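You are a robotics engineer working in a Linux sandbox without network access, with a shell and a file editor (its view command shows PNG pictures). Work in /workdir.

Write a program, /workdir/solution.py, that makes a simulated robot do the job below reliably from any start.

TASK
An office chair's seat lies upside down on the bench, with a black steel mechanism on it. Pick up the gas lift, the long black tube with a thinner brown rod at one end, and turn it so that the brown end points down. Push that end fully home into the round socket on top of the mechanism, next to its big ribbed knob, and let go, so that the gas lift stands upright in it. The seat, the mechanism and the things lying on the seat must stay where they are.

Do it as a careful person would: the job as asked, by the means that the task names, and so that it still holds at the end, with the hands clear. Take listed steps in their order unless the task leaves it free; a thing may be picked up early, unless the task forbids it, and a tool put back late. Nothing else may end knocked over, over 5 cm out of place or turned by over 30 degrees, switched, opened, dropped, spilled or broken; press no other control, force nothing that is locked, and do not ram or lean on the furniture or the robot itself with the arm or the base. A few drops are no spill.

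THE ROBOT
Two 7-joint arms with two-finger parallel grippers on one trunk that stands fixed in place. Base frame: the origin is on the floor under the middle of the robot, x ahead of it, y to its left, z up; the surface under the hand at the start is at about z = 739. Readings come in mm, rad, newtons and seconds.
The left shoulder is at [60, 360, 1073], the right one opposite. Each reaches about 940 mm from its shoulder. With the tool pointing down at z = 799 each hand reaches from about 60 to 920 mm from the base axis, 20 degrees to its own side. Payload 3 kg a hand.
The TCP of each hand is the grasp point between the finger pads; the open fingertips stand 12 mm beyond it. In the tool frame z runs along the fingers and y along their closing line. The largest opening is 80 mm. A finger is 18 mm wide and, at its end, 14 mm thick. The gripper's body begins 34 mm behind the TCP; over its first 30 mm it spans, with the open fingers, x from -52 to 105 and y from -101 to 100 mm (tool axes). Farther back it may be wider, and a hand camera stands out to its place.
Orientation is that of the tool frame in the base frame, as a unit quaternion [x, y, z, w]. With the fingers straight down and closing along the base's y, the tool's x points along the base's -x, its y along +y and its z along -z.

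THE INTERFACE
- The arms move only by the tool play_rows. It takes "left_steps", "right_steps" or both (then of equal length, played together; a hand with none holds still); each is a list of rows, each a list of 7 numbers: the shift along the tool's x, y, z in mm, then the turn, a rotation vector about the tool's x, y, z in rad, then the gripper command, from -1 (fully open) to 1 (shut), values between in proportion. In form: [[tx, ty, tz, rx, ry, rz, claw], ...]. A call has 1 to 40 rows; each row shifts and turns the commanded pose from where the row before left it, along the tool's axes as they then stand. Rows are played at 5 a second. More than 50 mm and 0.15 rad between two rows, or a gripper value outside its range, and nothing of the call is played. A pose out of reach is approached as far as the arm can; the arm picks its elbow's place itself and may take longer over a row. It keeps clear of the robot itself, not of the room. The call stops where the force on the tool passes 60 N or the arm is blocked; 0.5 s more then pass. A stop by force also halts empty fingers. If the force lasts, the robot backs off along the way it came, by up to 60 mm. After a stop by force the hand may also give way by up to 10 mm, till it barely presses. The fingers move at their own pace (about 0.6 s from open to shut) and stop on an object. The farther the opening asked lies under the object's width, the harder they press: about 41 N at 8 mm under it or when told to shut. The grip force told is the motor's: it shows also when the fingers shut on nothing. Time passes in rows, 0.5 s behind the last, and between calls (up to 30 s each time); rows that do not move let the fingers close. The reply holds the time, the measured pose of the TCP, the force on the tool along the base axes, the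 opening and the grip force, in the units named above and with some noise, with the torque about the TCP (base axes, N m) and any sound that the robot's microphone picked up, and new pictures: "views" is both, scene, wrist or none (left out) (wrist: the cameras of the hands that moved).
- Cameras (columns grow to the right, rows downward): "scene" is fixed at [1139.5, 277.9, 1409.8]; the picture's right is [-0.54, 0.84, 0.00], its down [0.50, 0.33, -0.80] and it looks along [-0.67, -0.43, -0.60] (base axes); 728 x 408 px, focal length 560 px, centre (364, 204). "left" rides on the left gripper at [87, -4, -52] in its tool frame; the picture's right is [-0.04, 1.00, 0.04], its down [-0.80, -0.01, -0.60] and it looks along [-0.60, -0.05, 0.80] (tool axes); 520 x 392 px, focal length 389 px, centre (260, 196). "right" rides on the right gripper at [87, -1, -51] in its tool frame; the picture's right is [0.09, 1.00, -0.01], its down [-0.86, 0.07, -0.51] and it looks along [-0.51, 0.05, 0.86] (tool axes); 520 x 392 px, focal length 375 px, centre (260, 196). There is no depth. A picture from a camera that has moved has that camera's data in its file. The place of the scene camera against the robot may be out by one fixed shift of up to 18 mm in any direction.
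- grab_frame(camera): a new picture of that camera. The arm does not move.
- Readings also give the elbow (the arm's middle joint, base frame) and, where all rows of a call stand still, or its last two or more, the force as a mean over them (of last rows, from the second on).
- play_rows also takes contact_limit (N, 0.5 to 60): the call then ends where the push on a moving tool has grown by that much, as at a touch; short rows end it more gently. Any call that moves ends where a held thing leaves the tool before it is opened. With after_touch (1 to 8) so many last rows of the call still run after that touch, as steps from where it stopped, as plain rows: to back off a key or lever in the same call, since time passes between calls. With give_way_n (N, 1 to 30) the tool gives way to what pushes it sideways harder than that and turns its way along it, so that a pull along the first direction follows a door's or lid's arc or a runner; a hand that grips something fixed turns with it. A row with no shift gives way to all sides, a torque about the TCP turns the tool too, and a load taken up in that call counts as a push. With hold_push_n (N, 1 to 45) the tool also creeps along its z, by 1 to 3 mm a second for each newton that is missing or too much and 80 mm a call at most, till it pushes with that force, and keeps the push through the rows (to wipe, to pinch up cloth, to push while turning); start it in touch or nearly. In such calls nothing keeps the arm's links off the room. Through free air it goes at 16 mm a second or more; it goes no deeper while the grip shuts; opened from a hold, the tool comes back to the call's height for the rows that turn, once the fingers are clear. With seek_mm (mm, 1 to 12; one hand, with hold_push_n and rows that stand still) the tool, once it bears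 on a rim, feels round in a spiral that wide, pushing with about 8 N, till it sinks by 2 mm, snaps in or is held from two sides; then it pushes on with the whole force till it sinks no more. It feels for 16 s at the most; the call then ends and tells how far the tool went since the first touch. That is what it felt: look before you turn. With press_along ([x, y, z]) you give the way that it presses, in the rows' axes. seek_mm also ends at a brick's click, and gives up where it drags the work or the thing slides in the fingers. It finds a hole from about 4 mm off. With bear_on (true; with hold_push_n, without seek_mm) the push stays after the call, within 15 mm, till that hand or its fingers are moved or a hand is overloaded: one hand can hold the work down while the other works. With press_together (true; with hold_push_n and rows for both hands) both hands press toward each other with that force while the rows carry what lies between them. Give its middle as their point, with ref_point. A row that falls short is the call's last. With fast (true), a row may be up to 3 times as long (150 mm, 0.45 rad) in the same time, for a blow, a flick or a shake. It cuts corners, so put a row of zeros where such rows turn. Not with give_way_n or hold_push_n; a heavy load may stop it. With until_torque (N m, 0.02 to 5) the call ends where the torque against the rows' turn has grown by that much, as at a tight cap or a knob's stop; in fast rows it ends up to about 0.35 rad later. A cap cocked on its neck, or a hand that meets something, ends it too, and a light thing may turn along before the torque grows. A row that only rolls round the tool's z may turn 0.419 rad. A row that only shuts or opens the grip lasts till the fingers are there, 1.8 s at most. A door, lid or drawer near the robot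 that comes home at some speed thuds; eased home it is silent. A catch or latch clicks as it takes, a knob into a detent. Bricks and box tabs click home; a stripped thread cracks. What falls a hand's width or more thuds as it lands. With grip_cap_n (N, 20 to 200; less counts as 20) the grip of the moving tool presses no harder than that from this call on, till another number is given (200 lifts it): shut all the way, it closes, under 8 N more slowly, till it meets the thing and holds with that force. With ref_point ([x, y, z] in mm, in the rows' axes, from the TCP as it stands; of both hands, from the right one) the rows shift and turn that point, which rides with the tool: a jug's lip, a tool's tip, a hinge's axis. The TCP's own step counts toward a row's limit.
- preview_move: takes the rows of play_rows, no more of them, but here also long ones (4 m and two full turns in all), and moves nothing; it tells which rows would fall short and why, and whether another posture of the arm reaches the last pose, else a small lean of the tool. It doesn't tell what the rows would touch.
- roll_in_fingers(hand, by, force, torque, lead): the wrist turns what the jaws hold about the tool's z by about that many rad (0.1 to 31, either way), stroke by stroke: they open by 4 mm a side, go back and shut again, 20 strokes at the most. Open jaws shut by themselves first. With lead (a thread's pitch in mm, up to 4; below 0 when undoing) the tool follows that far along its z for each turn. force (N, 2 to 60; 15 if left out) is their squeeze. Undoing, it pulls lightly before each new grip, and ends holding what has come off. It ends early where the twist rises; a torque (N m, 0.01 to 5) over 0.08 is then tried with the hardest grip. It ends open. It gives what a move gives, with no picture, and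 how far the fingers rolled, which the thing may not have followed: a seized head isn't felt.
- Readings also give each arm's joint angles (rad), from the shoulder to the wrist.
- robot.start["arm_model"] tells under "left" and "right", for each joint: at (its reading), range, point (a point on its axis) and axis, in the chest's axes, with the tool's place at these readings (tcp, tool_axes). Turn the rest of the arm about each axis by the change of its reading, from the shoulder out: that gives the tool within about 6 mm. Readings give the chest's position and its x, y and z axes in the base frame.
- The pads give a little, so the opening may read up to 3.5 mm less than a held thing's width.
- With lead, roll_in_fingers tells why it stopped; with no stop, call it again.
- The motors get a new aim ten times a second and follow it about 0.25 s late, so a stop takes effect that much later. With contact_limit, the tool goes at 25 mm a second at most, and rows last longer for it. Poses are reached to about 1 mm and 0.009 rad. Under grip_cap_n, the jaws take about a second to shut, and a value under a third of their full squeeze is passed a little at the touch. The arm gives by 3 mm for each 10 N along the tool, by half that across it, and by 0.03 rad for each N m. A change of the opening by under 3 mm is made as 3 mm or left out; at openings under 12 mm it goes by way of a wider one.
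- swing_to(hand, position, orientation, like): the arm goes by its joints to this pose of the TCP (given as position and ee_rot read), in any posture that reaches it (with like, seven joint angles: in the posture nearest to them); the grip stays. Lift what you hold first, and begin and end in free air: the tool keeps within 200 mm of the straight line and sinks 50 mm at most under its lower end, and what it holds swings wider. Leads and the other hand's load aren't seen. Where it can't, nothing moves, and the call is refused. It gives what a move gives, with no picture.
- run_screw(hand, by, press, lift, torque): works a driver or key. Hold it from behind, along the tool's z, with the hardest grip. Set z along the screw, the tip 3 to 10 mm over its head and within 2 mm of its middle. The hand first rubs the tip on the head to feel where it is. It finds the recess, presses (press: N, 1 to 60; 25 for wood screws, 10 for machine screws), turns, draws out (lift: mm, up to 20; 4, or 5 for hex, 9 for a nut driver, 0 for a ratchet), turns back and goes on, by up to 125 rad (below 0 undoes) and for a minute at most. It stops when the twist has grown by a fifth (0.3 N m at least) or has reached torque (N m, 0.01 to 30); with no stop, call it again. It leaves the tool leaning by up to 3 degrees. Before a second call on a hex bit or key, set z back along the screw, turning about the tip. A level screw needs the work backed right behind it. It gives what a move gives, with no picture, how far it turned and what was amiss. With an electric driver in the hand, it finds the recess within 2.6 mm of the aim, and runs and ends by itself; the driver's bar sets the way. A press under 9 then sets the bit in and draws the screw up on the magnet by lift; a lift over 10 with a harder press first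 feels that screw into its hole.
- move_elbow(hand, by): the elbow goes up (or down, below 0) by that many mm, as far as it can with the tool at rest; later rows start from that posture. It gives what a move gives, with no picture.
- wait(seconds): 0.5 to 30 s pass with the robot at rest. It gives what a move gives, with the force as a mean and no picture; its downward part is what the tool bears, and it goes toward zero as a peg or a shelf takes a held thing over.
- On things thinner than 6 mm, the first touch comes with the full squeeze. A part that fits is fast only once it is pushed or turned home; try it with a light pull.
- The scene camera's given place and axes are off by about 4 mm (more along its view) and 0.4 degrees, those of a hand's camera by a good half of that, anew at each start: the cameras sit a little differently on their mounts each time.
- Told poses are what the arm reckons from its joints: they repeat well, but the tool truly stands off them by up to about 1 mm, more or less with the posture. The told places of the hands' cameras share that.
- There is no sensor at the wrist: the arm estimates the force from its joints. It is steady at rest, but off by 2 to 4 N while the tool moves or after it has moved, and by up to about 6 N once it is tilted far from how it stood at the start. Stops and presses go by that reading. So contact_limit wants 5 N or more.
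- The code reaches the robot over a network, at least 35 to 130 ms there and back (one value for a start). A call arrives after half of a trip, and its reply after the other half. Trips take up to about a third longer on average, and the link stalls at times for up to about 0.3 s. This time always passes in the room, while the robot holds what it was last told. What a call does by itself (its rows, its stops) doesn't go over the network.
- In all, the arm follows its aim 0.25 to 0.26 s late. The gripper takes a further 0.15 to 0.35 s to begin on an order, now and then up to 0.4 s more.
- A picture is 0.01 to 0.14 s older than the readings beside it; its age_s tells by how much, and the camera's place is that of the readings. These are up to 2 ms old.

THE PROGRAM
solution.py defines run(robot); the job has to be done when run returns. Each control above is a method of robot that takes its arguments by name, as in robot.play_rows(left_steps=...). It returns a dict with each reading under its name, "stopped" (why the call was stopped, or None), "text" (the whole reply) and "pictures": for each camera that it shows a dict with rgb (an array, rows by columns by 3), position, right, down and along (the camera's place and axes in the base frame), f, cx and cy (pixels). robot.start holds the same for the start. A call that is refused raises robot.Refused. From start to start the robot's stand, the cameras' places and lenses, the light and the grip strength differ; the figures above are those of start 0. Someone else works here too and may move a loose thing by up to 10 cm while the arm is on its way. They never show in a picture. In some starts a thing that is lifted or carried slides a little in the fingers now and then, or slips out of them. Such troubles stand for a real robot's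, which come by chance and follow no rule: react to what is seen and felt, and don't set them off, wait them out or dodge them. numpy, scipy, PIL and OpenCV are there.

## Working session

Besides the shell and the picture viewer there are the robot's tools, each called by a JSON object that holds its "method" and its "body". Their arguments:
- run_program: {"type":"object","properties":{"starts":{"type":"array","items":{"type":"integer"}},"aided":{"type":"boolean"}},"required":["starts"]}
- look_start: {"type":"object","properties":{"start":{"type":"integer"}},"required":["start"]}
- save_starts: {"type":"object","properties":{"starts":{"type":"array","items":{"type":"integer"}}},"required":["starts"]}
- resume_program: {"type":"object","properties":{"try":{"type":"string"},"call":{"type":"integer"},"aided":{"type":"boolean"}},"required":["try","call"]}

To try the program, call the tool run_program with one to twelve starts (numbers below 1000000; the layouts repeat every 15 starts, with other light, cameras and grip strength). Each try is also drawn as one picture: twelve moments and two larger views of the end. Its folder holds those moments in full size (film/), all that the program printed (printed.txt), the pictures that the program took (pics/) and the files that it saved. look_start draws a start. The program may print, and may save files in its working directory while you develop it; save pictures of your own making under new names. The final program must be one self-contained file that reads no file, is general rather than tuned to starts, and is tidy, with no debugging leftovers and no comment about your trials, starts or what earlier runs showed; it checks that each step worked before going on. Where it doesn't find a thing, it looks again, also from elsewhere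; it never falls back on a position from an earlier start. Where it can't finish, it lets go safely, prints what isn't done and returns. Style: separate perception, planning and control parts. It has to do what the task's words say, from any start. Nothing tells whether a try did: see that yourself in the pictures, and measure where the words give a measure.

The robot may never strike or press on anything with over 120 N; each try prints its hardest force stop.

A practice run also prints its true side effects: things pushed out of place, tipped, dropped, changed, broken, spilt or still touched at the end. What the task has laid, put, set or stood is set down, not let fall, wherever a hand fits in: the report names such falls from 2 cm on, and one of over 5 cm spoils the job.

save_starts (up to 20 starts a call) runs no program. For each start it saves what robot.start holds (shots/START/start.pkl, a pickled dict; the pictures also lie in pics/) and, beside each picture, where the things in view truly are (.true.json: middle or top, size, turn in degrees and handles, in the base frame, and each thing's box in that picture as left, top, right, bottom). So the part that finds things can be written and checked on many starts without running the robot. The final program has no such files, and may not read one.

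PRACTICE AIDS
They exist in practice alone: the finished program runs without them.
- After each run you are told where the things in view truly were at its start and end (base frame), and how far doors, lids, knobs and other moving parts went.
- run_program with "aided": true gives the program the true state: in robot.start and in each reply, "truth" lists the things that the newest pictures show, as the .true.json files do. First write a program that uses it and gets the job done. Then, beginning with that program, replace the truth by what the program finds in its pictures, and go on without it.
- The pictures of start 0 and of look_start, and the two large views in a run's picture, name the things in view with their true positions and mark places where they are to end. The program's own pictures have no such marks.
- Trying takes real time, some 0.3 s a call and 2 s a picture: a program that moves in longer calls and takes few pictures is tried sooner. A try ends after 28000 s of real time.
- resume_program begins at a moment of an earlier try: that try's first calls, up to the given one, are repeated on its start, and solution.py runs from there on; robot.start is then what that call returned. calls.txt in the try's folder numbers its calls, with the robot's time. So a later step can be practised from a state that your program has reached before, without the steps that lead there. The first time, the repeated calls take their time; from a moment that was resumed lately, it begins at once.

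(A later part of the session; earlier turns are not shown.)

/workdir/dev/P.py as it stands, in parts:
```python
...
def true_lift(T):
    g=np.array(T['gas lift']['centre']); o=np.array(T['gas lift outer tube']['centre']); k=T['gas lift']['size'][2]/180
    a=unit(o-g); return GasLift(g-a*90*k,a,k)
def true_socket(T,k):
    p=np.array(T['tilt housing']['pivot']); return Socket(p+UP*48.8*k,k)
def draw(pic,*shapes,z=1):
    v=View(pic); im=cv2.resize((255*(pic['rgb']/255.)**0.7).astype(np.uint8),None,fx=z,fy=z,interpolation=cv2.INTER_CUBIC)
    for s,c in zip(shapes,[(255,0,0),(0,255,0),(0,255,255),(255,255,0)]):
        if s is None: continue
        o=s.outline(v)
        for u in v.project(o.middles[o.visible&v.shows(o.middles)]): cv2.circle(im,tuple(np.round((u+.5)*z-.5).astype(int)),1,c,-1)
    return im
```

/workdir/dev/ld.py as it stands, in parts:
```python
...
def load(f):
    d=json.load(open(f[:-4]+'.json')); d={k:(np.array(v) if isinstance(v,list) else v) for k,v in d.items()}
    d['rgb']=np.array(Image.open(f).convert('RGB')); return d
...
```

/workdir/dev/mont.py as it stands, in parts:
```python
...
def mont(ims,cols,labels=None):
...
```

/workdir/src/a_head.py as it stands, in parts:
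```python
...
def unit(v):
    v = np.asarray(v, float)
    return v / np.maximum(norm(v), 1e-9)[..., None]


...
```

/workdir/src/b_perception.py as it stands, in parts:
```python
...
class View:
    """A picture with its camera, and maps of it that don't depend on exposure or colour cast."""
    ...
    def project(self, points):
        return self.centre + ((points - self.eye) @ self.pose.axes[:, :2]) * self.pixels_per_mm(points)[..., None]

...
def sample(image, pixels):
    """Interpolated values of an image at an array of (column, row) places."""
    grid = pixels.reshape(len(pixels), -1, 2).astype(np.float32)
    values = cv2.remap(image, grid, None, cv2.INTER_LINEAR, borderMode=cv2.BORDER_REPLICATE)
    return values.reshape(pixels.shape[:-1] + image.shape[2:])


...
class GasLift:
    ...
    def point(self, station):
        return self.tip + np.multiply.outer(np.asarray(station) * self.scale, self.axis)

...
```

```bash
cd /workdir && cat src/b_perception.py
```

```text
# ======================================================================================================
# Perception
# ======================================================================================================

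class View:
    """A picture with its camera, and maps of it that don't depend on exposure or colour cast."""

    def __init__(self, picture):
        axes = np.column_stack([picture[name] for name in ("right", "down", "along")])
        self.pose = Pose(np.array(picture["position"], float), Rotation.from_matrix(axes).as_matrix())
        self.eye = self.pose.position
        self.focal = picture["f"]
        self.centre = np.array([picture["cx"], picture["cy"]]) - 0.5
        rgb = np.asarray(picture["rgb"], np.float32)
        self.size = np.array(rgb.shape[1::-1])
        grey = cv2.GaussianBlur(rgb.mean(axis=2), (0, 0), 0.7)
        self.grey = grey / max(float(np.median(grey)), 1.0)
        tint = -np.diff(np.log(cv2.GaussianBlur(rgb, (0, 0), 1.1) + 8.0), axis=2)
        tint -= np.median(tint, axis=(0, 1))
        self.brown = np.clip(cv2.GaussianBlur(tint, (0, 0), 0.8).min(axis=2) / 0.1, 0.0, 1.0)
        self.shades = np.dstack([2.0 * np.sqrt(self.grey), tint]).astype(np.float32)

    def depth(self, points):
        return (points - self.eye) @ self.pose.axes[:, 2]

    def pixels_per_mm(self, points):
        return self.focal / np.maximum(self.depth(points), 20.0)

    def project(self, points):
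        return self.centre + ((points - self.eye) @ self.pose.axes[:, :2]) * self.pixels_per_mm(points)[..., None]

    def shows(self, points, border=4):
        pixels = self.project(points)
        return (self.depth(points) > 20.0) & np.all((pixels > border) & (pixels < self.size - border), axis=-1)

    def rays(self, pixels):
        return unit((pixels - self.centre) / self.focal @ self.pose.axes[:, :2].T + self.pose.axes[:, 2])


def sample(image, pixels):
    """Interpolated values of an image at an array of (column, row) places."""
    grid = pixels.reshape(len(pixels), -1, 2).astype(np.float32)
    values = cv2.remap(image, grid, None, cv2.INTER_LINEAR, borderMode=cv2.BORDER_REPLICATE)
    return values.reshape(pixels.shape[:-1] + image.shape[2:])


@dataclass(frozen=True)
class Outline:
    """Short pieces of the edges that a shape is expected to show in a view."""
    middles: np.ndarray
    halves: np.ndarray
    visible: np.ndarray


@dataclass(frozen=True)
class GasLift:
    tip: np.ndarray
    axis: np.ndarray
    scale: float = 1.0

    def point(self, station):
        return self.tip + np.multiply.outer(np.asarray(station) * self.scale, self.axis)

    def station(self, point):
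        return float((point - self.tip) @ self.axis) / self.scale

    def tilt(self):
        return angle_between(self.axis, UP)

    def placed(self, pose):
        return GasLift(pose.place(self.tip), pose.axes @ self.axis, self.scale)

    def gap(self, other):
        """The largest distance between like points of two gas lifts."""
        return float(norm(self.point([0.0, LENGTH]) - other.point([0.0, LENGTH])).max())

    def varied(self, change):
        """Shifted (3 values), turned about the rod's inner end (3) and rescaled (1)."""
        axis = unit(self.axis + np.cross(change[3:6], self.axis))
        scale = self.scale + change[6]
        return GasLift(self.point(ROD_END) + change[:3] - axis * ROD_END * scale, axis, scale)

    def outline(self, view):
        to_eye = across(view.eye - self.tip, self.axis)
        distance, near = max(norm(to_eye), 40.0), unit(to_eye)
        side = np.cross(self.axis, near)
        eye_station = self.station(view.eye)

        stations = np.tile(np.r_[np.arange(6.0, ROD_END - 4, 9.0), np.arange(BAND + 12, LENGTH - 4, 9.0)], 2)
        signs = np.repeat([1.0, -1.0], len(stations) // 2)
        radii = np.interp(stations, *PROFILE) * self.scale
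        sine = radii / distance
        flanks = self.point(stations) + np.outer(radii * sine, near) \
            + np.outer(radii * signs * np.sqrt(1.0 - sine ** 2), side)
        hidden = max(eye_station - ROD_END, 0.0) / distance * TUBE_RADIUS + 4.0
        flank_seen = (stations > ROD_END) | (stations < ROD_END - hidden)

        turns = np.tile(np.linspace(-0.9, 0.9, 6), 2)
        ends = np.repeat([0.0, LENGTH], len(turns) // 2)
        end_radii = np.interp(ends, *PROFILE)[:, None] * self.scale
        spokes = np.outer(np.cos(turns), near) + np.outer(np.sin(turns), side)
        return Outline(np.vstack([flanks, self.point(ends) + spokes * end_radii]),
                       np.vstack([np.tile(self.axis * 4.5, (len(flanks), 1)),
                                  np.cross(self.axis, spokes) * end_radii * 0.18]),
                       np.r_[flank_seen, np.ones(len(ends), bool)])

    @staticmethod
    def edge_strength(slopes):
        return norm(slopes)


@dataclass(frozen=True)
class Socket:
    mouth: np.ndarray
    scale: float = 1.0

    def varied(self, change):
        """Shifted (3 values) and rescaled (1)."""
        return Socket(self.mouth + change[:3], self.scale + change[3])

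    def outline(self, view):
        spokes = level_circle(40) * SOCKET_RADIUS * self.scale
        return Outline(self.mouth + spokes, np.cross(UP, spokes) * 0.08, np.ones(len(spokes), bool))

    @staticmethod
    def edge_strength(slopes):
        """Only a step from the dark bore out to the lighter rim counts."""
        return np.maximum(slopes[..., 0], 0.0)


def level_circle(count):
    turns = np.linspace(0.0, 2.0 * np.pi, count, endpoint=False)
    return np.column_stack([np.cos(turns), np.sin(turns), np.zeros(count)])


class EdgeMatch:
    """For each visible piece of a shape's outline, the strongest edge within reach (mm) in one view."""

    STEP = 0.5

    def __init__(self, shape, view, reach):
        outline = shape.outline(view)
        self.view = view
        self.used = outline.visible & view.shows(outline.middles)
        if not self.used.any():
            return
        middles, halves = outline.middles[self.used], outline.halves[self.used]
        pixels = view.project(middles)
        tangents = (view.project(middles + halves) - view.project(middles - halves)) / 2.0
        self.normals = unit(tangents[:, ::-1] * [-1.0, 1.0])
        self.noise = np.hypot(0.5, 0.3 * view.pixels_per_mm(middles))
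        spans = np.clip(reach * view.pixels_per_mm(middles), 2.5, 50.0)[:, None]

        offsets = np.arange(-np.ceil(spans.max()) - 1.5, np.ceil(spans.max()) + 1.6, self.STEP)
        grid = pixels[:, None, None] + offsets[:, None, None] * self.normals[:, None, None] \
            + np.linspace(-1.0, 1.0, 7)[:, None] * tangents[:, None, None]
        shades = sample(view.shades, grid).mean(axis=2)
        strength, offsets = shape.edge_strength(shades[:, 2:] - shades[:, :-2]), offsets[1:-1]
        favour = (np.abs(offsets) <= spans) * (1.0 - 0.5 * (offsets / spans) ** 2)
        best = np.clip(np.argmax(strength * favour, axis=1), 1, len(offsets) - 2)
        before, peak, after = (strength[np.arange(len(best)), best + i] for i in (-1, 0, 1))
        fraction = np.clip(0.5 * (after - before) / np.maximum(2.0 * peak - before - after, 1e-6), -0.5, 0.5)
        self.edges = pixels + (offsets[best] + fraction * self.STEP)[:, None] * self.normals
        self.weights = np.clip(peak / 0.06, 0.0, 1.0)

    def misses(self, shape):
        """Distances from the shape's outline to the edges, in units of their noise."""
        pixels = self.view.project(shape.outline(self.view).middles[self.used])
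        return np.sum((pixels - self.edges) * self.normals, axis=1) / self.noise


def fit_shape(guess, views, spread, reaches):
    """Pull a shape onto the edges in the views. spread tells how far each of its values may be off."""
    spread = np.asarray(spread, float)
    change = np.zeros(len(spread))
    for reach in reaches:
        shape = guess.varied(change * spread)
        matches = [m for m in (EdgeMatch(shape, view, reach) for view in views) if m.used.any()]
        if not matches:
            break

        def misses(values):
            varied = guess.varied(values * spread)
            return np.concatenate([m.misses(varied) for m in matches])

        start = misses(change)
        slopes = np.column_stack([(misses(change + 0.01 * e) - start) / 0.01 for e in np.eye(len(change))])
        weights = np.concatenate([m.weights for m in matches])
        step = np.zeros(len(change))
        for width in np.geomspace(max(reach, 1.0), 1.0, 8):
            weighted = slopes.T * (weights / (1.0 + ((start + slopes @ step) / width) ** 2))
            step = -np.linalg.solve(weighted @ slopes + np.eye(len(change)), weighted @ start + change)
        change = change + step
    return guess.varied(change * spread)


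def edge_support(shape, view):
    """The share of a shape's outline that lies on edges, or None if the view shows too little of it."""
    match = EdgeMatch(shape, view, 7.0)
    if match.used.sum() < 20:
        return None
    return float(np.mean((np.abs(match.misses(shape)) < 1.8) * (match.weights > 0.3)))


def fit_gas_lift(guess, views, shift=20.0, turn=0.15, rescale=0.05, reaches=(14, 9, 6, 4, 2.5)):
    return fit_shape(guess, views, [shift] * 3 + [turn] * 3 + [rescale], reaches)


def brown_support(lift, view):
    """How much browner the view is on the rod than beside it and on the tube, or None if it's out of view."""
    rod = lift.point(np.linspace(5.0, 110.0, 12))
    rod = rod[view.shows(rod)]
    if len(rod) < 4:
        return None
    side = unit(np.cross(lift.axis, lift.tip - view.eye)) * lift.scale
    on, left, right = (sample(view.brown, view.project(rod[:, None] + np.outer(offsets, side))).mean()
                       for offsets in ((-7.0, 0.0, 7.0), (-30.0, -24.0), (24.0, 30.0)))
    tube = lift.point(np.linspace(190.0, 300.0, 8))
    on_tube = np.mean(sample(view.brown, view.project(tube)) * view.shows(tube))
    return float(on - max(left, right, on_tube))


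def gas_lift_support(lift, view):
    """How well one view bears a gas lift out (0 to 1), allowing for that camera's own small error."""
    lift = fit_gas_lift(lift, [view], shift=1.0, turn=0.002, rescale=0.001, reaches=(5, 3))
    edges, brown = edge_support(lift, view), brown_support(lift, view)
    if edges is None or brown is None:
        return 0.0
    return edges * float(np.clip(brown / 0.4, 0.0, 1.0))


def brown_streaks(view):
    """Rays to the two ends of each longish brown patch."""
    mask = cv2.morphologyEx((view.brown > 0.55).astype(np.uint8), cv2.MORPH_CLOSE, np.ones((3, 3)))
    count, labels, stats, _ = cv2.connectedComponentsWithStats(cv2.morphologyEx(mask, cv2.MORPH_OPEN, np.ones((5, 5))))
    streaks = []
    for label in 1 + np.argsort(-stats[1:count, cv2.CC_STAT_AREA])[:14]:
        pixels = np.argwhere(labels == label)[:, ::-1].astype(float)
        middle = pixels.mean(axis=0)
        variances, directions = np.linalg.eigh(np.cov(pixels.T))
        if len(pixels) > 80 and variances[1] > 2.5 * variances[0]:
            ends = np.percentile((pixels - middle) @ directions[:, 1], [3, 97])
            streaks.append(view.rays(middle + np.outer(ends, directions[:, 1])))
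    return streaks


def streak_in_space(eyes, streaks):
    """The two ends of a streak seen from several eyes, or None if the sightings don't agree."""
    ends = []
    for end in (0, 1):
        planes = unit([np.cross(*streak) for streak in streaks])
        cuts = np.cross(planes, [streak[end] for streak in streaks])
        normals = np.vstack([planes, 0.12 * cuts])
        levels = np.sum(normals * np.vstack([eyes, eyes]), axis=1)
        point = np.linalg.lstsq(normals, levels, rcond=None)[0]
        ranges = [(point - eye) @ streak[end] for eye, streak in zip(eyes, streaks)]
        if norm(normals @ point - levels) > 6.0 or min(ranges) < 80.0 or max(ranges) > 1400.0:
            return None
        ends.append(point)
    return ends


def find_gas_lift(views):
    """The gas lift in any pose, from at least two views of it; None if they don't show it."""
    guesses = []
    for (first, streaks_a), (second, streaks_b) in combinations([(v, brown_streaks(v)) for v in views], 2):
        if norm(first.eye - second.eye) < 60.0:
            continue
        for a, b, order in product(streaks_a, streaks_b, (1, -1)):
            ends = streak_in_space([first.eye, second.eye], [a, b[::order]])
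            if ends and 60.0 < norm(ends[1] - ends[0]) < 230.0:
                guesses += [GasLift(tip, unit(other - tip)) for tip, other in (ends, ends[::-1])]
    guesses.sort(key=lambda guess: -sum(max(brown_support(guess, view) or 0.0, 0.0) for view in views))

    tried, best, best_score = [], None, 0.0
    for guess in guesses:
        if len(tried) == 12:
            break
        if any(guess.gap(other) < 25.0 for other in tried):
            continue
        tried.append(guess)
        showing = [view for view in views if (brown_support(guess, view) or 0.0) > 0.15]
        lift = fit_gas_lift(fit_gas_lift(guess, showing, rescale=0.005, reaches=(25, 18, 12)), showing)
        supports = sorted((gas_lift_support(lift, view) for view in showing), reverse=True)
        score = sum(support ** 2 for support in supports)
        if len(supports) > 1 and supports[1] > 0.55 and 0.85 < lift.scale < 1.17 and score > best_score:
            best, best_score = lift, score
    return best


def dark_mouths(view):
    """Dark patches that look like a level circle, each as a socket of scale 1 at the distance that fits."""
    found = []
    for level in (0.55, 0.4, 0.3, 0.22, 0.15):
        contours, _ = cv2.findContours((view.grey < level).astype(np.uint8), cv2.RETR_LIST, cv2.CHAIN_APPROX_NONE)
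        for contour in contours:
            if not 25.0 < -cv2.contourArea(contour, oriented=True) < 6000.0:
                continue
            rays = view.rays(contour[:, 0].astype(float))
            if rays[:, 2].max() > -0.25:
                continue
            flat = rays[:, :2] / -rays[:, 2:]
            middle = np.linalg.lstsq(np.c_[2.0 * flat, np.ones(len(flat))], np.sum(flat ** 2, axis=1), rcond=None)[0][:2]
            radii = norm(flat - middle) + 0.5 / (view.focal * -rays[:, 2])
            mouth = view.eye + np.r_[middle, -1.0] * SOCKET_RADIUS / radii.mean()
            is_new = all(norm(view.project(mouth) - view.project(other.mouth)) > 3.0 for other in found)
            if radii.std() < 0.1 * radii.mean() and norm(mouth - view.eye) < 1300.0 and is_new:
                found.append(Socket(mouth))
    return [fit_socket(socket, [view], shift=60.0, rescale=0.001) for socket in found]


def fit_socket(guess, views, shift=10.0, rescale=0.1, reaches=(4, 3, 2)):
    return fit_shape(guess, views, [shift] * 3 + [rescale], reaches)


def socket_support(socket, view):
    """How well one view bears a socket out (0 to 1), allowing for that camera's own small error."""
    socket = fit_socket(socket, [view], shift=1.5, rescale=0.001, reaches=(6, 3))
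    bore = sample(view.grey, view.project(socket.mouth + level_circle(12) * 0.5 * SOCKET_RADIUS))
    return (edge_support(socket, view) or 0.0) * float(np.median(bore) < 0.4)


def find_socket(views):
    """The socket, from at least two views of it; None if they don't show it."""
    best, best_score = None, 0.0
    for (first, mouths_a), (second, mouths_b) in combinations([(v, dark_mouths(v)) for v in views], 2):
        for a, b in product(mouths_a, mouths_b):
            spans = np.column_stack([a.mouth - first.eye, second.eye - b.mouth])
            scales = np.linalg.lstsq(spans, second.eye - first.eye, rcond=None)[0]
            if norm(first.eye + spans @ scales - second.eye) > 12.0 or np.abs(scales - 1.0).max() > 0.25 \
                    or angle_between(spans[:, 0], -spans[:, 1]) < 0.12:
                continue
            guess = Socket(first.eye + spans[:, 0] * scales[0], float(scales.mean()))
            socket = fit_socket(guess, [view for view in views if socket_support(guess, view) > 0.6])
            supports = sorted((socket_support(socket, view) for view in views), reverse=True)
            score = sum(support ** 2 for support in supports)
            if supports[1] > 0.8 and score > best_score:
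                best, best_score = socket, score
    return best
```

```bash
cd /workdir && cat dev/base.py dev/e4.py dev/P.py dev/t1.py dev/tr.py dev/ld.py dev/show.py
```

```text
import numpy as np, cv2, pickle
from scipy.spatial.transform import Rotation as Rot
UP=np.array([0,0,1.])
def unit(v):
    v=np.asarray(v,float); return v/np.linalg.norm(v)
def frame(z,x):
    z=unit(z); x=np.asarray(x,float); x=unit(x-z*(x@z)); return np.column_stack([x,np.cross(z,x),z])
def rv(v): return cv2.Rodrigues(np.asarray(v,float))[0]
def lg(R): return Rot.from_matrix(R).as_rotvec()
class Kin:
    def __init__(s,start,side):
        m=start['arm_model'][side]; C=np.array(start['chest axes']).T; c=np.array(start['chest position'])
        s.q0=np.array(m['at']); s.lo,s.hi=np.array(m['range']).T
        s.pt=np.array(m['point'])@C.T+c; s.ax=np.array([unit(a) for a in m['axis']])@C.T
        s.tcp=C@np.array(m['tcp'])+c; s.R0=C@np.array(m['tool_axes']).T
    def fk(s,q):
        R=np.eye(3); t=np.zeros(3); P=np.empty((7,3)); A=np.empty((7,3))
        for i in range(7):
            P[i]=R@s.pt[i]+t; A[i]=R@s.ax[i]
            R=R@rv(s.ax[i]*(q[i]-s.q0[i])); t=P[i]-R@s.pt[i]
        return R@s.tcp+t,R@s.R0,P,A
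    def ik(s,p,R,q,it=60,center=0.1):
        q=np.array(q,float); mid=(s.lo+s.hi)/2; half=(s.hi-s.lo)/2
        for k in range(it):
            p0,R0,P,A=s.fk(q)
            e=np.r_[(p-p0)/300,lg(R@R0.T)]
            J=np.vstack([np.cross(A,p0-P).T/300,A.T])
            Ji=J.T@np.linalg.inv(J@J.T+1e-3*np.eye(6))
            d=Ji@e
            if k<it-8: d+= (np.eye(7)-Ji@J)@(-center*((q-mid)/half)**5)
            d*=min(1,0.4/max(np.abs(d).max(),1e-9))
            q=np.clip(q+d,s.lo,s.hi)
        p0,R0,P,A=s.fk(q)
        return q,np.linalg.norm(p-p0)+300*np.linalg.norm(lg(R@R0.T))
    def margin(s,q): return np.minimum(q-s.lo,s.hi-q)
class Arm:
    def __init__(s,robot,side,st):
        s.r=robot; s.side=side; s.st=st; s.claw=-1.
        s.kin=Kin(robot.start,side) if 'arm_model' in robot.start else None
        pic=robot.start['pictures'].get(side) or robot.grab_frame(camera=side)['pictures'][side]
        p,R=s.pose()
        s.cam_t=R.T@(pic['position']-p); s.cam_R=R.T@np.column_stack([pic['right'],pic['down'],pic['along']])
    def get(s,k): return np.array(s.st[s.side+'_'+k])
    def pose(s): return s.get('position'),Rot.from_quat(s.get('ee_rot')).as_matrix()
    def rows(s,way,step=40,turn=0.12):
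        p,R=s.pose(); rows=[]
        for p1,R1 in way:
            w=lg(R.T@R1); n=int(max(1,np.ceil(max(np.linalg.norm(p1-p)/step,np.linalg.norm(w)/turn))))
            d=(p1-p)/n
            for i in range(n):
                rows.append([*map(float,R.T@d),*map(float,w/n),s.claw]); R=R@rv(w/n)
            p=np.array(p1,float)
        return rows
    def note(s,r,tag=''):
        s.st.update({k:v for k,v in r.items() if k!='pictures'})
        print(tag,s.side,'t',r.get('t'),'p',s.get('position'),'F',s.get('ft_force'),'T',s.get('wrist_torque'),'w',s.get('grip_width'),s.get('finger_force'),'q',s.get('joint angles'),'stop',r['stopped'])
        return r
    def play(s,rows,tag='',**k):
        for i in range(0,len(rows),40):
            r=s.note(s.r.play_rows(**{s.side+'_steps':rows[i:i+40]},**k),tag)
            if r['stopped']: break
        return r
    def go(s,*way,step=40,turn=0.12,**k): return s.play(s.rows(way,step,turn),**k)
    def grip(s,c,n=3,**k):
        s.claw=c; return s.play([[0,0,0,0,0,0,c]]*n,**k)
    def look(s): return s.r.grab_frame(camera=s.side)['pictures'][s.side]
    def view_pose(s,eye,at,down):
        z=unit(np.asarray(at)-eye); y=np.asarray(down,float); y=unit(y-z*(y@z)); Rc=np.column_stack([np.cross(y,z),y,z])
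        R=Rot.from_matrix(Rc@s.cam_R.T).as_matrix(); return np.asarray(eye)-R@s.cam_t,R
np.set_printoptions(precision=2,suppress=True,linewidth=250)
def hd(az,el=0):
    az,el=np.radians([az,el]); return np.array([np.cos(az)*np.cos(el),np.sin(az)*np.cos(el),-np.sin(el)])
def run(robot):
    st={k:v for k,v in robot.start.items() if k!='pictures'}
    L=Arm(robot,'left',st); R=Arm(robot,'right',st); out=[(robot.start['pictures'],robot.start['truth'])]
    for n,(r,l) in enumerate(((((430,-400,1230),15),((430,110,1230),5)),(((430,-130,1230),-10),((430,380,1230),-25)),(((500,-270,1330),0),((500,240,1330),-10)))):
        rows=[]
        for A,(p,yaw) in((R,r),(L,l)):
            way=[(np.array(p,float),frame(-UP,-hd(yaw)))]
            if n==0: q,G=A.pose(); way.insert(0,(np.r_[430,q[1:]],G))
            rows.append(A.rows(way))
        m=max(map(len,rows)); rows=[x+[[0,0,0,0,0,0,-1]]*(m-len(x)) for x in rows]
        x=robot.play_rows(right_steps=rows[0],left_steps=rows[1],views='wrist'); st.update({k:v for k,v in x.items() if k!='pictures'})
        out.append((x['pictures'],x['truth']))
    pickle.dump(out,open('survey.pkl','wb'))
import sys,glob; sys.path.insert(0,'dev')
exec(open('src/a_head.py').read()+open('src/b_perception.py').read())
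import pickle,time
from ld import load
from mont import mont
from PIL import Image
np.set_printoptions(precision=2,suppress=True,linewidth=220)
def true_lift(T):
    g=np.array(T['gas lift']['centre']); o=np.array(T['gas lift outer tube']['centre']); k=T['gas lift']['size'][2]/180
    a=unit(o-g); return GasLift(g-a*90*k,a,k)
def true_socket(T,k):
    p=np.array(T['tilt housing']['pivot']); return Socket(p+UP*48.8*k,k)
def draw(pic,*shapes,z=1):
    v=View(pic); im=cv2.resize((255*(pic['rgb']/255.)**0.7).astype(np.uint8),None,fx=z,fy=z,interpolation=cv2.INTER_CUBIC)
    for s,c in zip(shapes,[(255,0,0),(0,255,0),(0,255,255),(255,255,0)]):
        if s is None: continue
        o=s.outline(v)
        for u in v.project(o.middles[o.visible&v.shows(o.middles)]): cv2.circle(im,tuple(np.round((u+.5)*z-.5).astype(int)),1,c,-1)
    return im
from P import *
for f in sorted(glob.glob('runs/010_*/survey.pkl')):
    D=pickle.load(open(f,'rb')); T={t['name']:t for t in D[0][1]}; L=true_lift(T); S=true_socket(T,L.scale)
    V=[View(p[c]) for p,_ in D[1:] for c in('right','left')]
    t=time.time(); l=find_gas_lift(V); t1=time.time(); s=find_socket(V); t2=time.time()
    print(f[9:-11],round(t1-t,1),round(t2-t1,1))
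    if l: print('  lift',l.tip-L.tip,l.point(300)-L.point(300),round(l.scale/L.scale,3),np.array([gas_lift_support(l,v) for v in V]))
    else: print('  NO lift',np.array([gas_lift_support(L,v) for v in V]))
    if s: print('  sock',s.mouth-S.mouth,round(s.scale/S.scale,3),np.array([socket_support(s,v) for v in V]),[len(dark_mouths(v)) for v in V])
    else: print('  NO sock',np.array([socket_support(S,v) for v in V]),[len(dark_mouths(v)) for v in V])
import json,pickle,glob,sys
def truth(i):
    d={}
    for c in ['scene','left','right']:
        for t in json.load(open(f'shots/{i}/pics/000_{c}.true.json'))['things']:
            d.setdefault(t['name'],t)
    return d
def start(i): return pickle.load(open(f'shots/{i}/start.pkl','rb'))
def ids(): return sorted([int(p.split("/")[1]) for p in glob.glob("shots/*/start.pkl")],key=lambda i:(i%15,i))
if __name__=='__main__':
  for i in ids():
    d=truth(i); s=start(i)
    g=d.get('gas lift',{}); o=d.get('gas lift outer tube',{}); m=d.get('chair tilt mechanism',{}); k=d['tilt tension knob']
    I=lambda v:None if v is None else [int(x) for x in v]
    print(i%15,i,'rod',I(g.get('centre')),I(g.get('size')),'ax',o.get('axis'),'knob',I(k['centre']),m.get('yaw'),'R',I(s['right_position']),'L',I(s['left_position']),s['chest position'][2], [round(s['pictures'][c]['f']) for c in ('scene','left','right')])
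import json,numpy as np,glob
from PIL import Image
def load(f):
    d=json.load(open(f[:-4]+'.json')); d={k:(np.array(v) if isinstance(v,list) else v) for k,v in d.items()}
    d['rgb']=np.array(Image.open(f).convert('RGB')); return d
def proj(p,P):
    d=np.asarray(P,float)-p['position']; z=d@p['along']
    return np.stack([p['cx']+p['f']*(d@p['right'])/z,p['cy']+p['f']*(d@p['down'])/z],-1)-0.5
import sys,glob; sys.path.insert(0,'dev')
from mont import *
fs=[f for a in sys.argv[2:] for f in sorted(glob.glob(a))]
Image.fromarray(mont([np.array(Image.open(f).convert('RGB')) for f in fs],int(sys.argv[1]),[f.split('/')[1].split('start')[-1]+':'+f.split('/')[-1][:-4] for f in fs])).save('dev/o.png')
```

```bash
cd /workdir && cat dev/mont.py && cat > dev/v1.py <<'EOF'
from P import *
ims=[];names=[]
for n in sys.argv[1:]:
    D=pickle.load(open(f'runs/010_start{n}/survey.pkl','rb')); T={t['name']:t for t in D[0][1]}; L=true_lift(T); S=true_socket(T,L.scale)
    for i,(p,_) in enumerate(D[1:]):
        ims.append(draw(p['right'],L,S)); names.append(f'{n} {i} right')
Image.fromarray(mont(ims,3,names)).save('dev/o.png')
EOF
python dev/v1.py 4 10 12 26
```

```text
import pickle,sys,numpy as np,cv2
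from PIL import Image
def mont(ims,cols,labels=None):
    h=max(i.shape[0] for i in ims); w=max(i.shape[1] for i in ims)
    rows=(len(ims)+cols-1)//cols
    o=np.zeros((rows*h,cols*w,3),np.uint8)
    for k,i in enumerate(ims):
        i=np.ascontiguousarray(i).copy()
        if labels: cv2.putText(i,str(labels[k]),(5,22),0,0.7,(255,255,0),2)
        o[k//cols*h:k//cols*h+i.shape[0],k%cols*w:k%cols*w+i.shape[1]]=i
    return o
if __name__=='__main__':
    for cam in ['scene','left','right']:
        for j,r in enumerate([range(0,8),range(8,16)] if cam=='scene' else [range(0,16)]):
            ims=[pickle.load(open(f'shots/{i}/start.pkl','rb'))['pictures'][cam]['rgb'] for i in r]
            Image.fromarray(mont(ims,2 if cam=='scene' else 4,list(r))).save(f'dev/m_{cam}{j}.png')
```

View /workdir/dev/o.png

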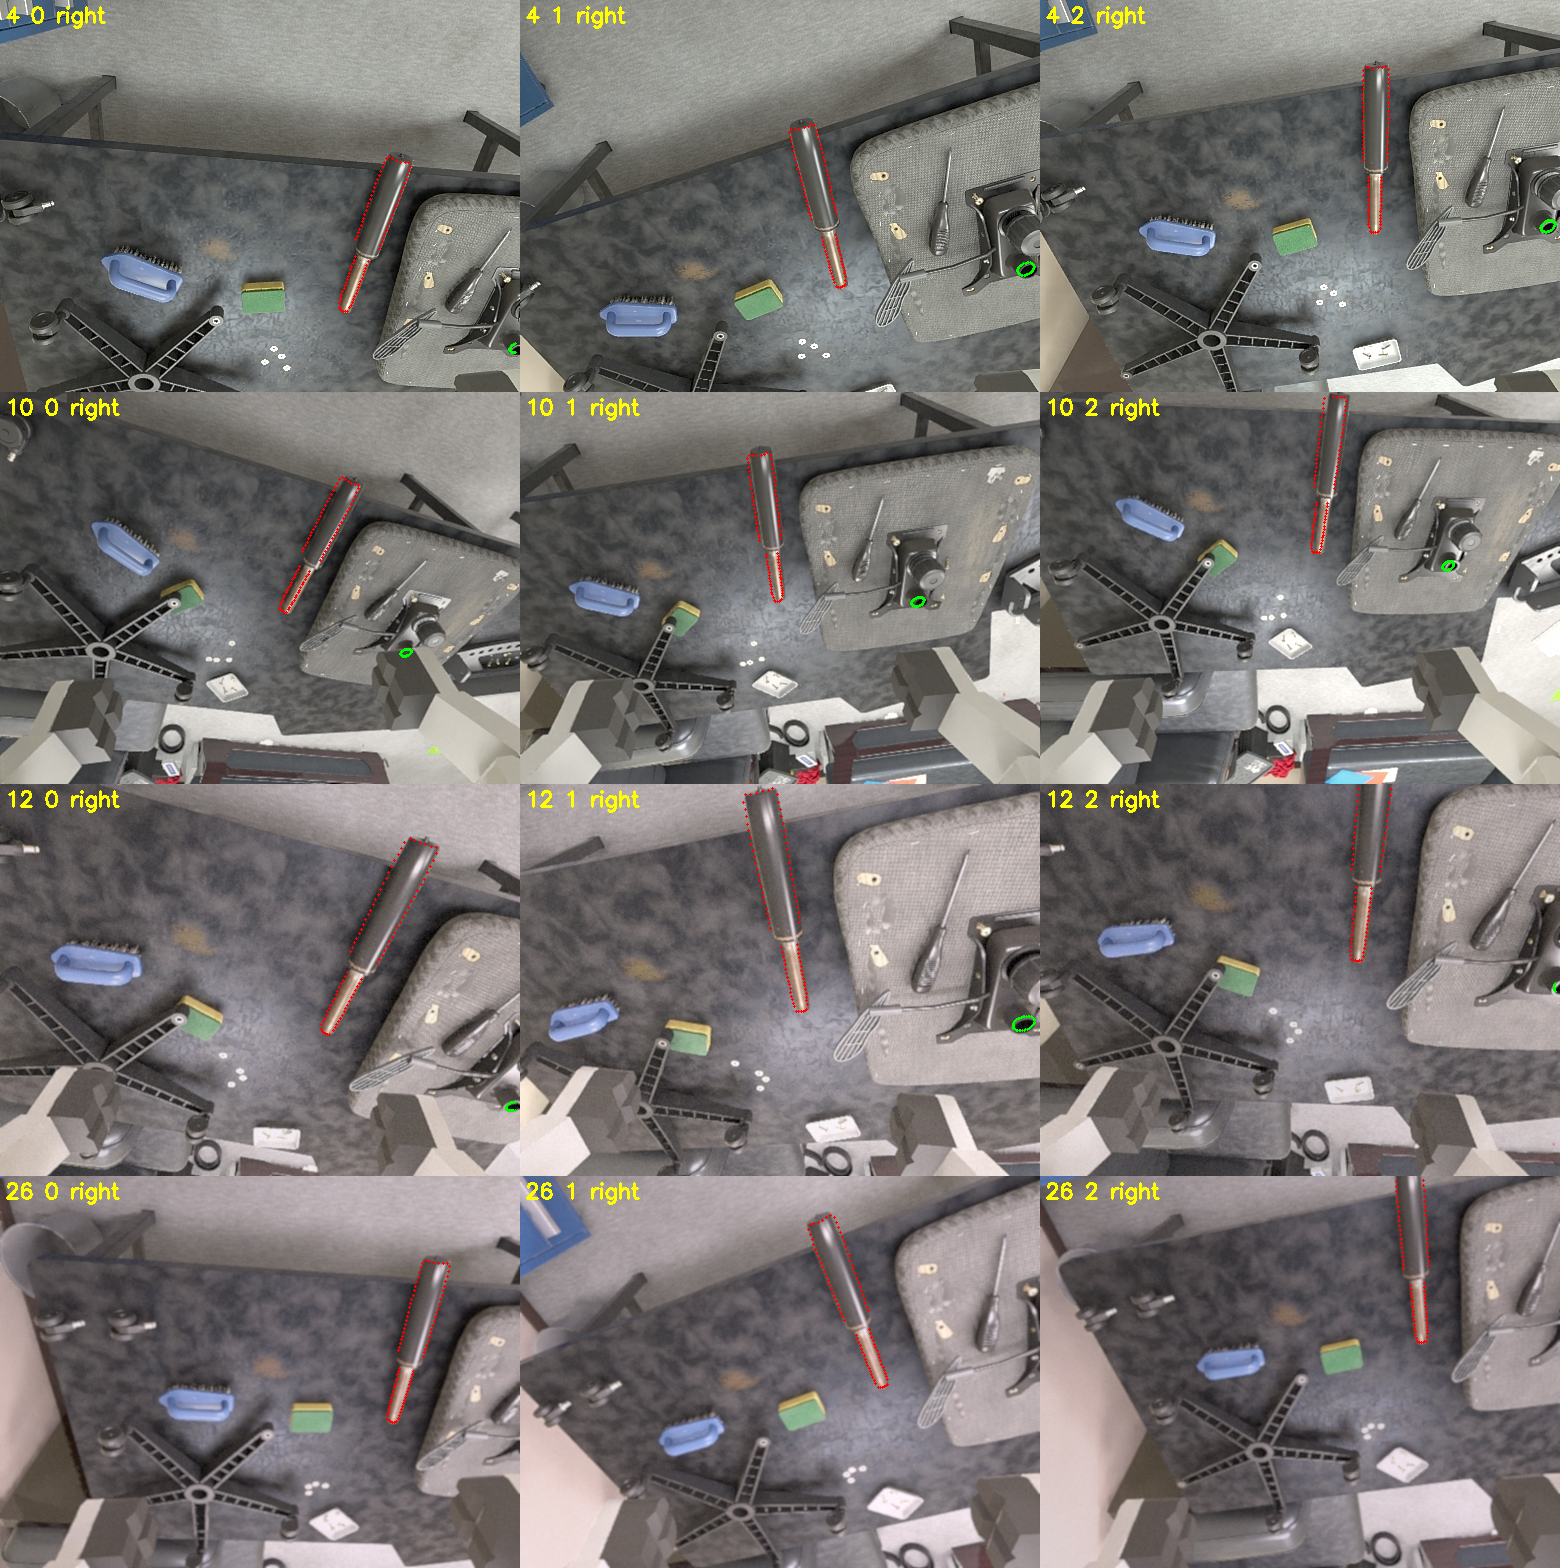

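```bash
cd /workdir && cat > dev/v2.py <<'EOF'
from P import *
def strip(v,img,L,w=50):
    side=unit(np.cross(L.axis,L.tip-v.eye))
    pts=L.point(np.arange(-30,410,0.6))[:,None]+np.outer(np.arange(-w,w,0.6),side)
    return sample(img,v.project(pts))
rows=[]
for n in sys.argv[1:]:
    D=pickle.load(open(f'runs/010_start{n}/survey.pkl','rb')); T={t['name']:t for t in D[0][1]}; L=true_lift(T); S=true_socket(T,L.scale)
    for i,c in ((1,'right'),(2,'right'),(1,'left')):
        pic=D[i][0][c]; v=View(pic)
        a=strip(v,(255*(pic['rgb']/255.)**0.7).astype(np.float32),L,40)
        b=strip(v,v.brown*255,L,40)
        rows.append(np.vstack([a,np.dstack([b]*3)[:400]]).astype(np.uint8))
Image.fromarray(np.hstack(rows)).save('dev/o.png')
EOF
python dev/v2.py 4 10 12 26
```

```text
(no output)
```

View /workdir/dev/o.png

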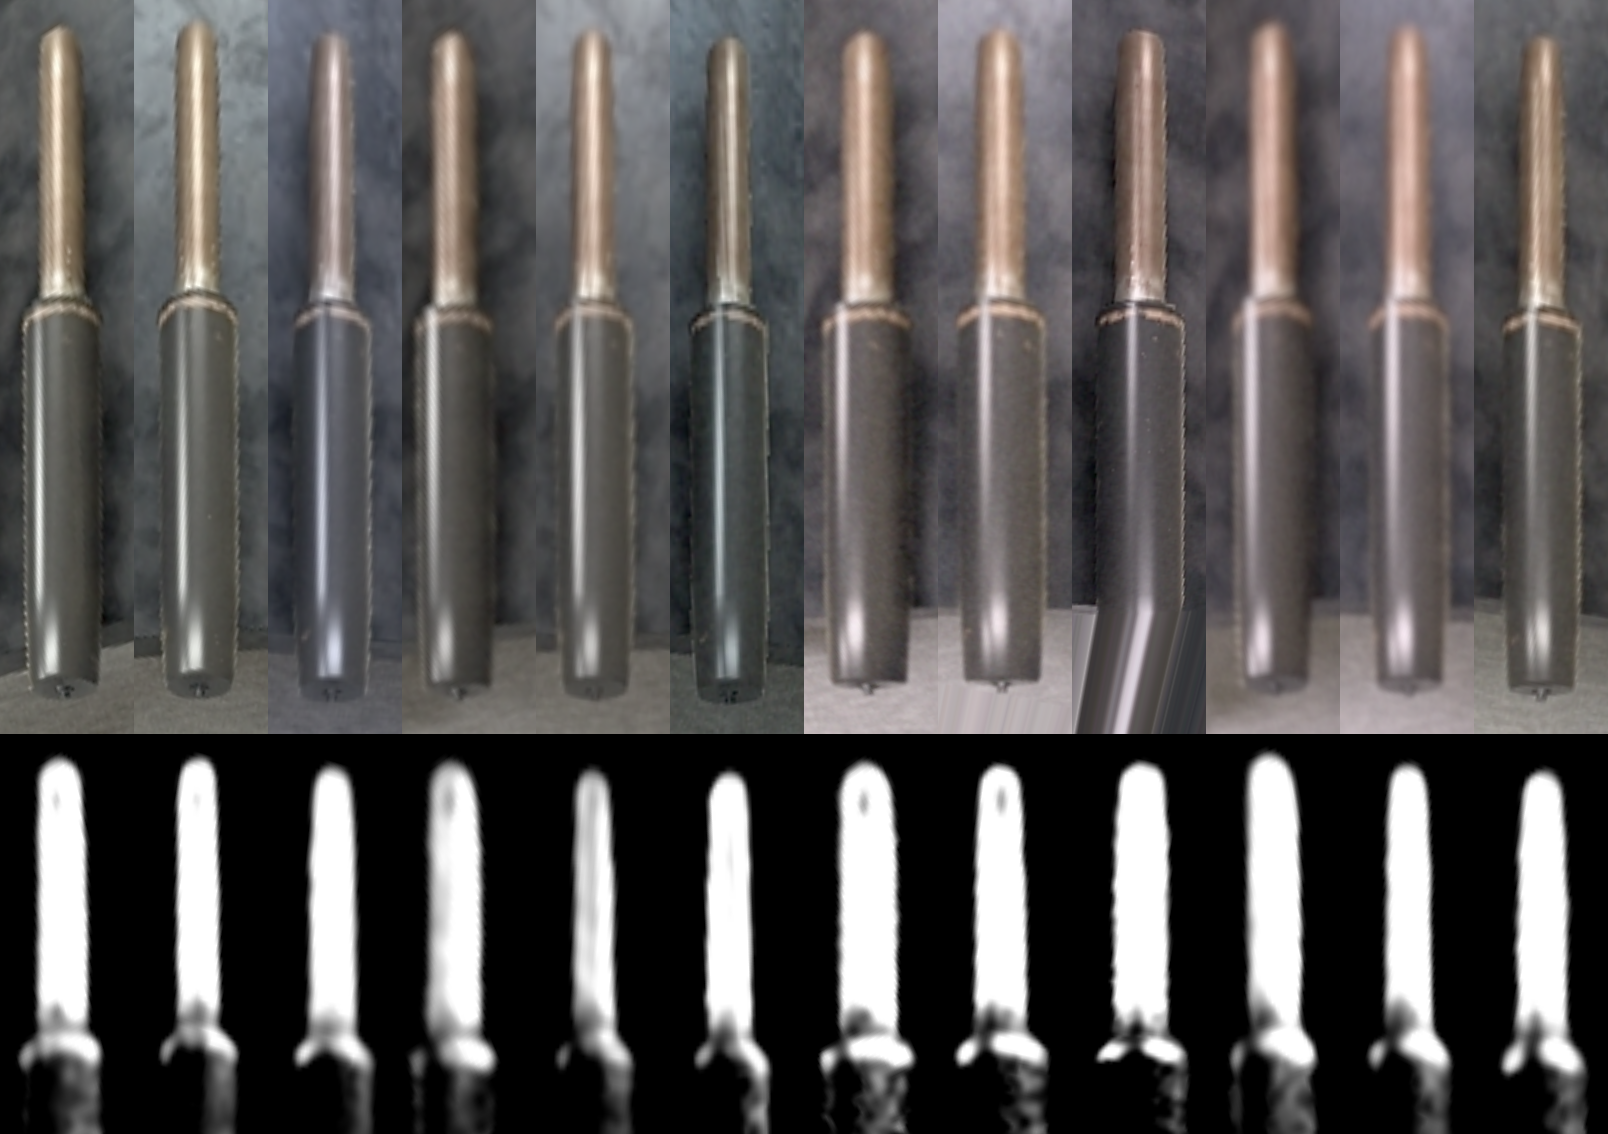

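```bash
cd /workdir && cat > dev/v3.py <<'EOF'
from P import *
def patch(v,img,S,w=150,step=1.2):
    o=np.arange(-w,w,step); g=np.stack(np.broadcast_arrays(-o[:,None],-o[None,:],0),-1)
    return sample(img,v.project(S.mouth+g))
ims=[];nm=[]
for n in sys.argv[1:]:
    D=pickle.load(open(f'runs/010_start{n}/survey.pkl','rb')); T={t['name']:t for t in D[0][1]}; L=true_lift(T); S=true_socket(T,L.scale)
    for i,c in ((1,'left'),(2,'left'),(3,'left')):
        pic=D[i][0][c]; v=View(pic)
        ims.append(patch(v,(255*(pic['rgb']/255.)**0.7).astype(np.float32),S).astype(np.uint8)); nm.append(n)
Image.fromarray(mont(ims,6,nm)).save('dev/o.png')
EOF
python dev/v3.py 3 4 6 7 8 10 12 26; ls runs/007_start1 runs/007_start1/pics | head -40; cat runs/007_start1/pics/049_left.json
```

```text
runs/007_start1:
calls.txt
film
film.png
pics
printed.txt
solution.py

runs/007_start1/pics:
043_scene.json
043_scene.png
044_left.json
044_left.png
045_right.json
045_right.png
049_left.json
049_left.png
051_left.json
051_left.png
053_left.json
053_left.png
064_left.json
064_left.png
067_left.json
067_left.png
069_left.json
069_left.png
071_left.json
071_left.png
074_left.json
074_left.png
077_left.json
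077_left.png
078_right.json
078_right.png
{"position": [630.2, 296.6, 1018.5], "right": [0.5482, 0.8362, -0.0142], "down": [0.6037, -0.3839, 0.6987], "along": [0.5788, -0.3916, -0.7153], "f": 360.3, "cx": 260.0, "cy": 196.0, "age_s": 0.035}
```

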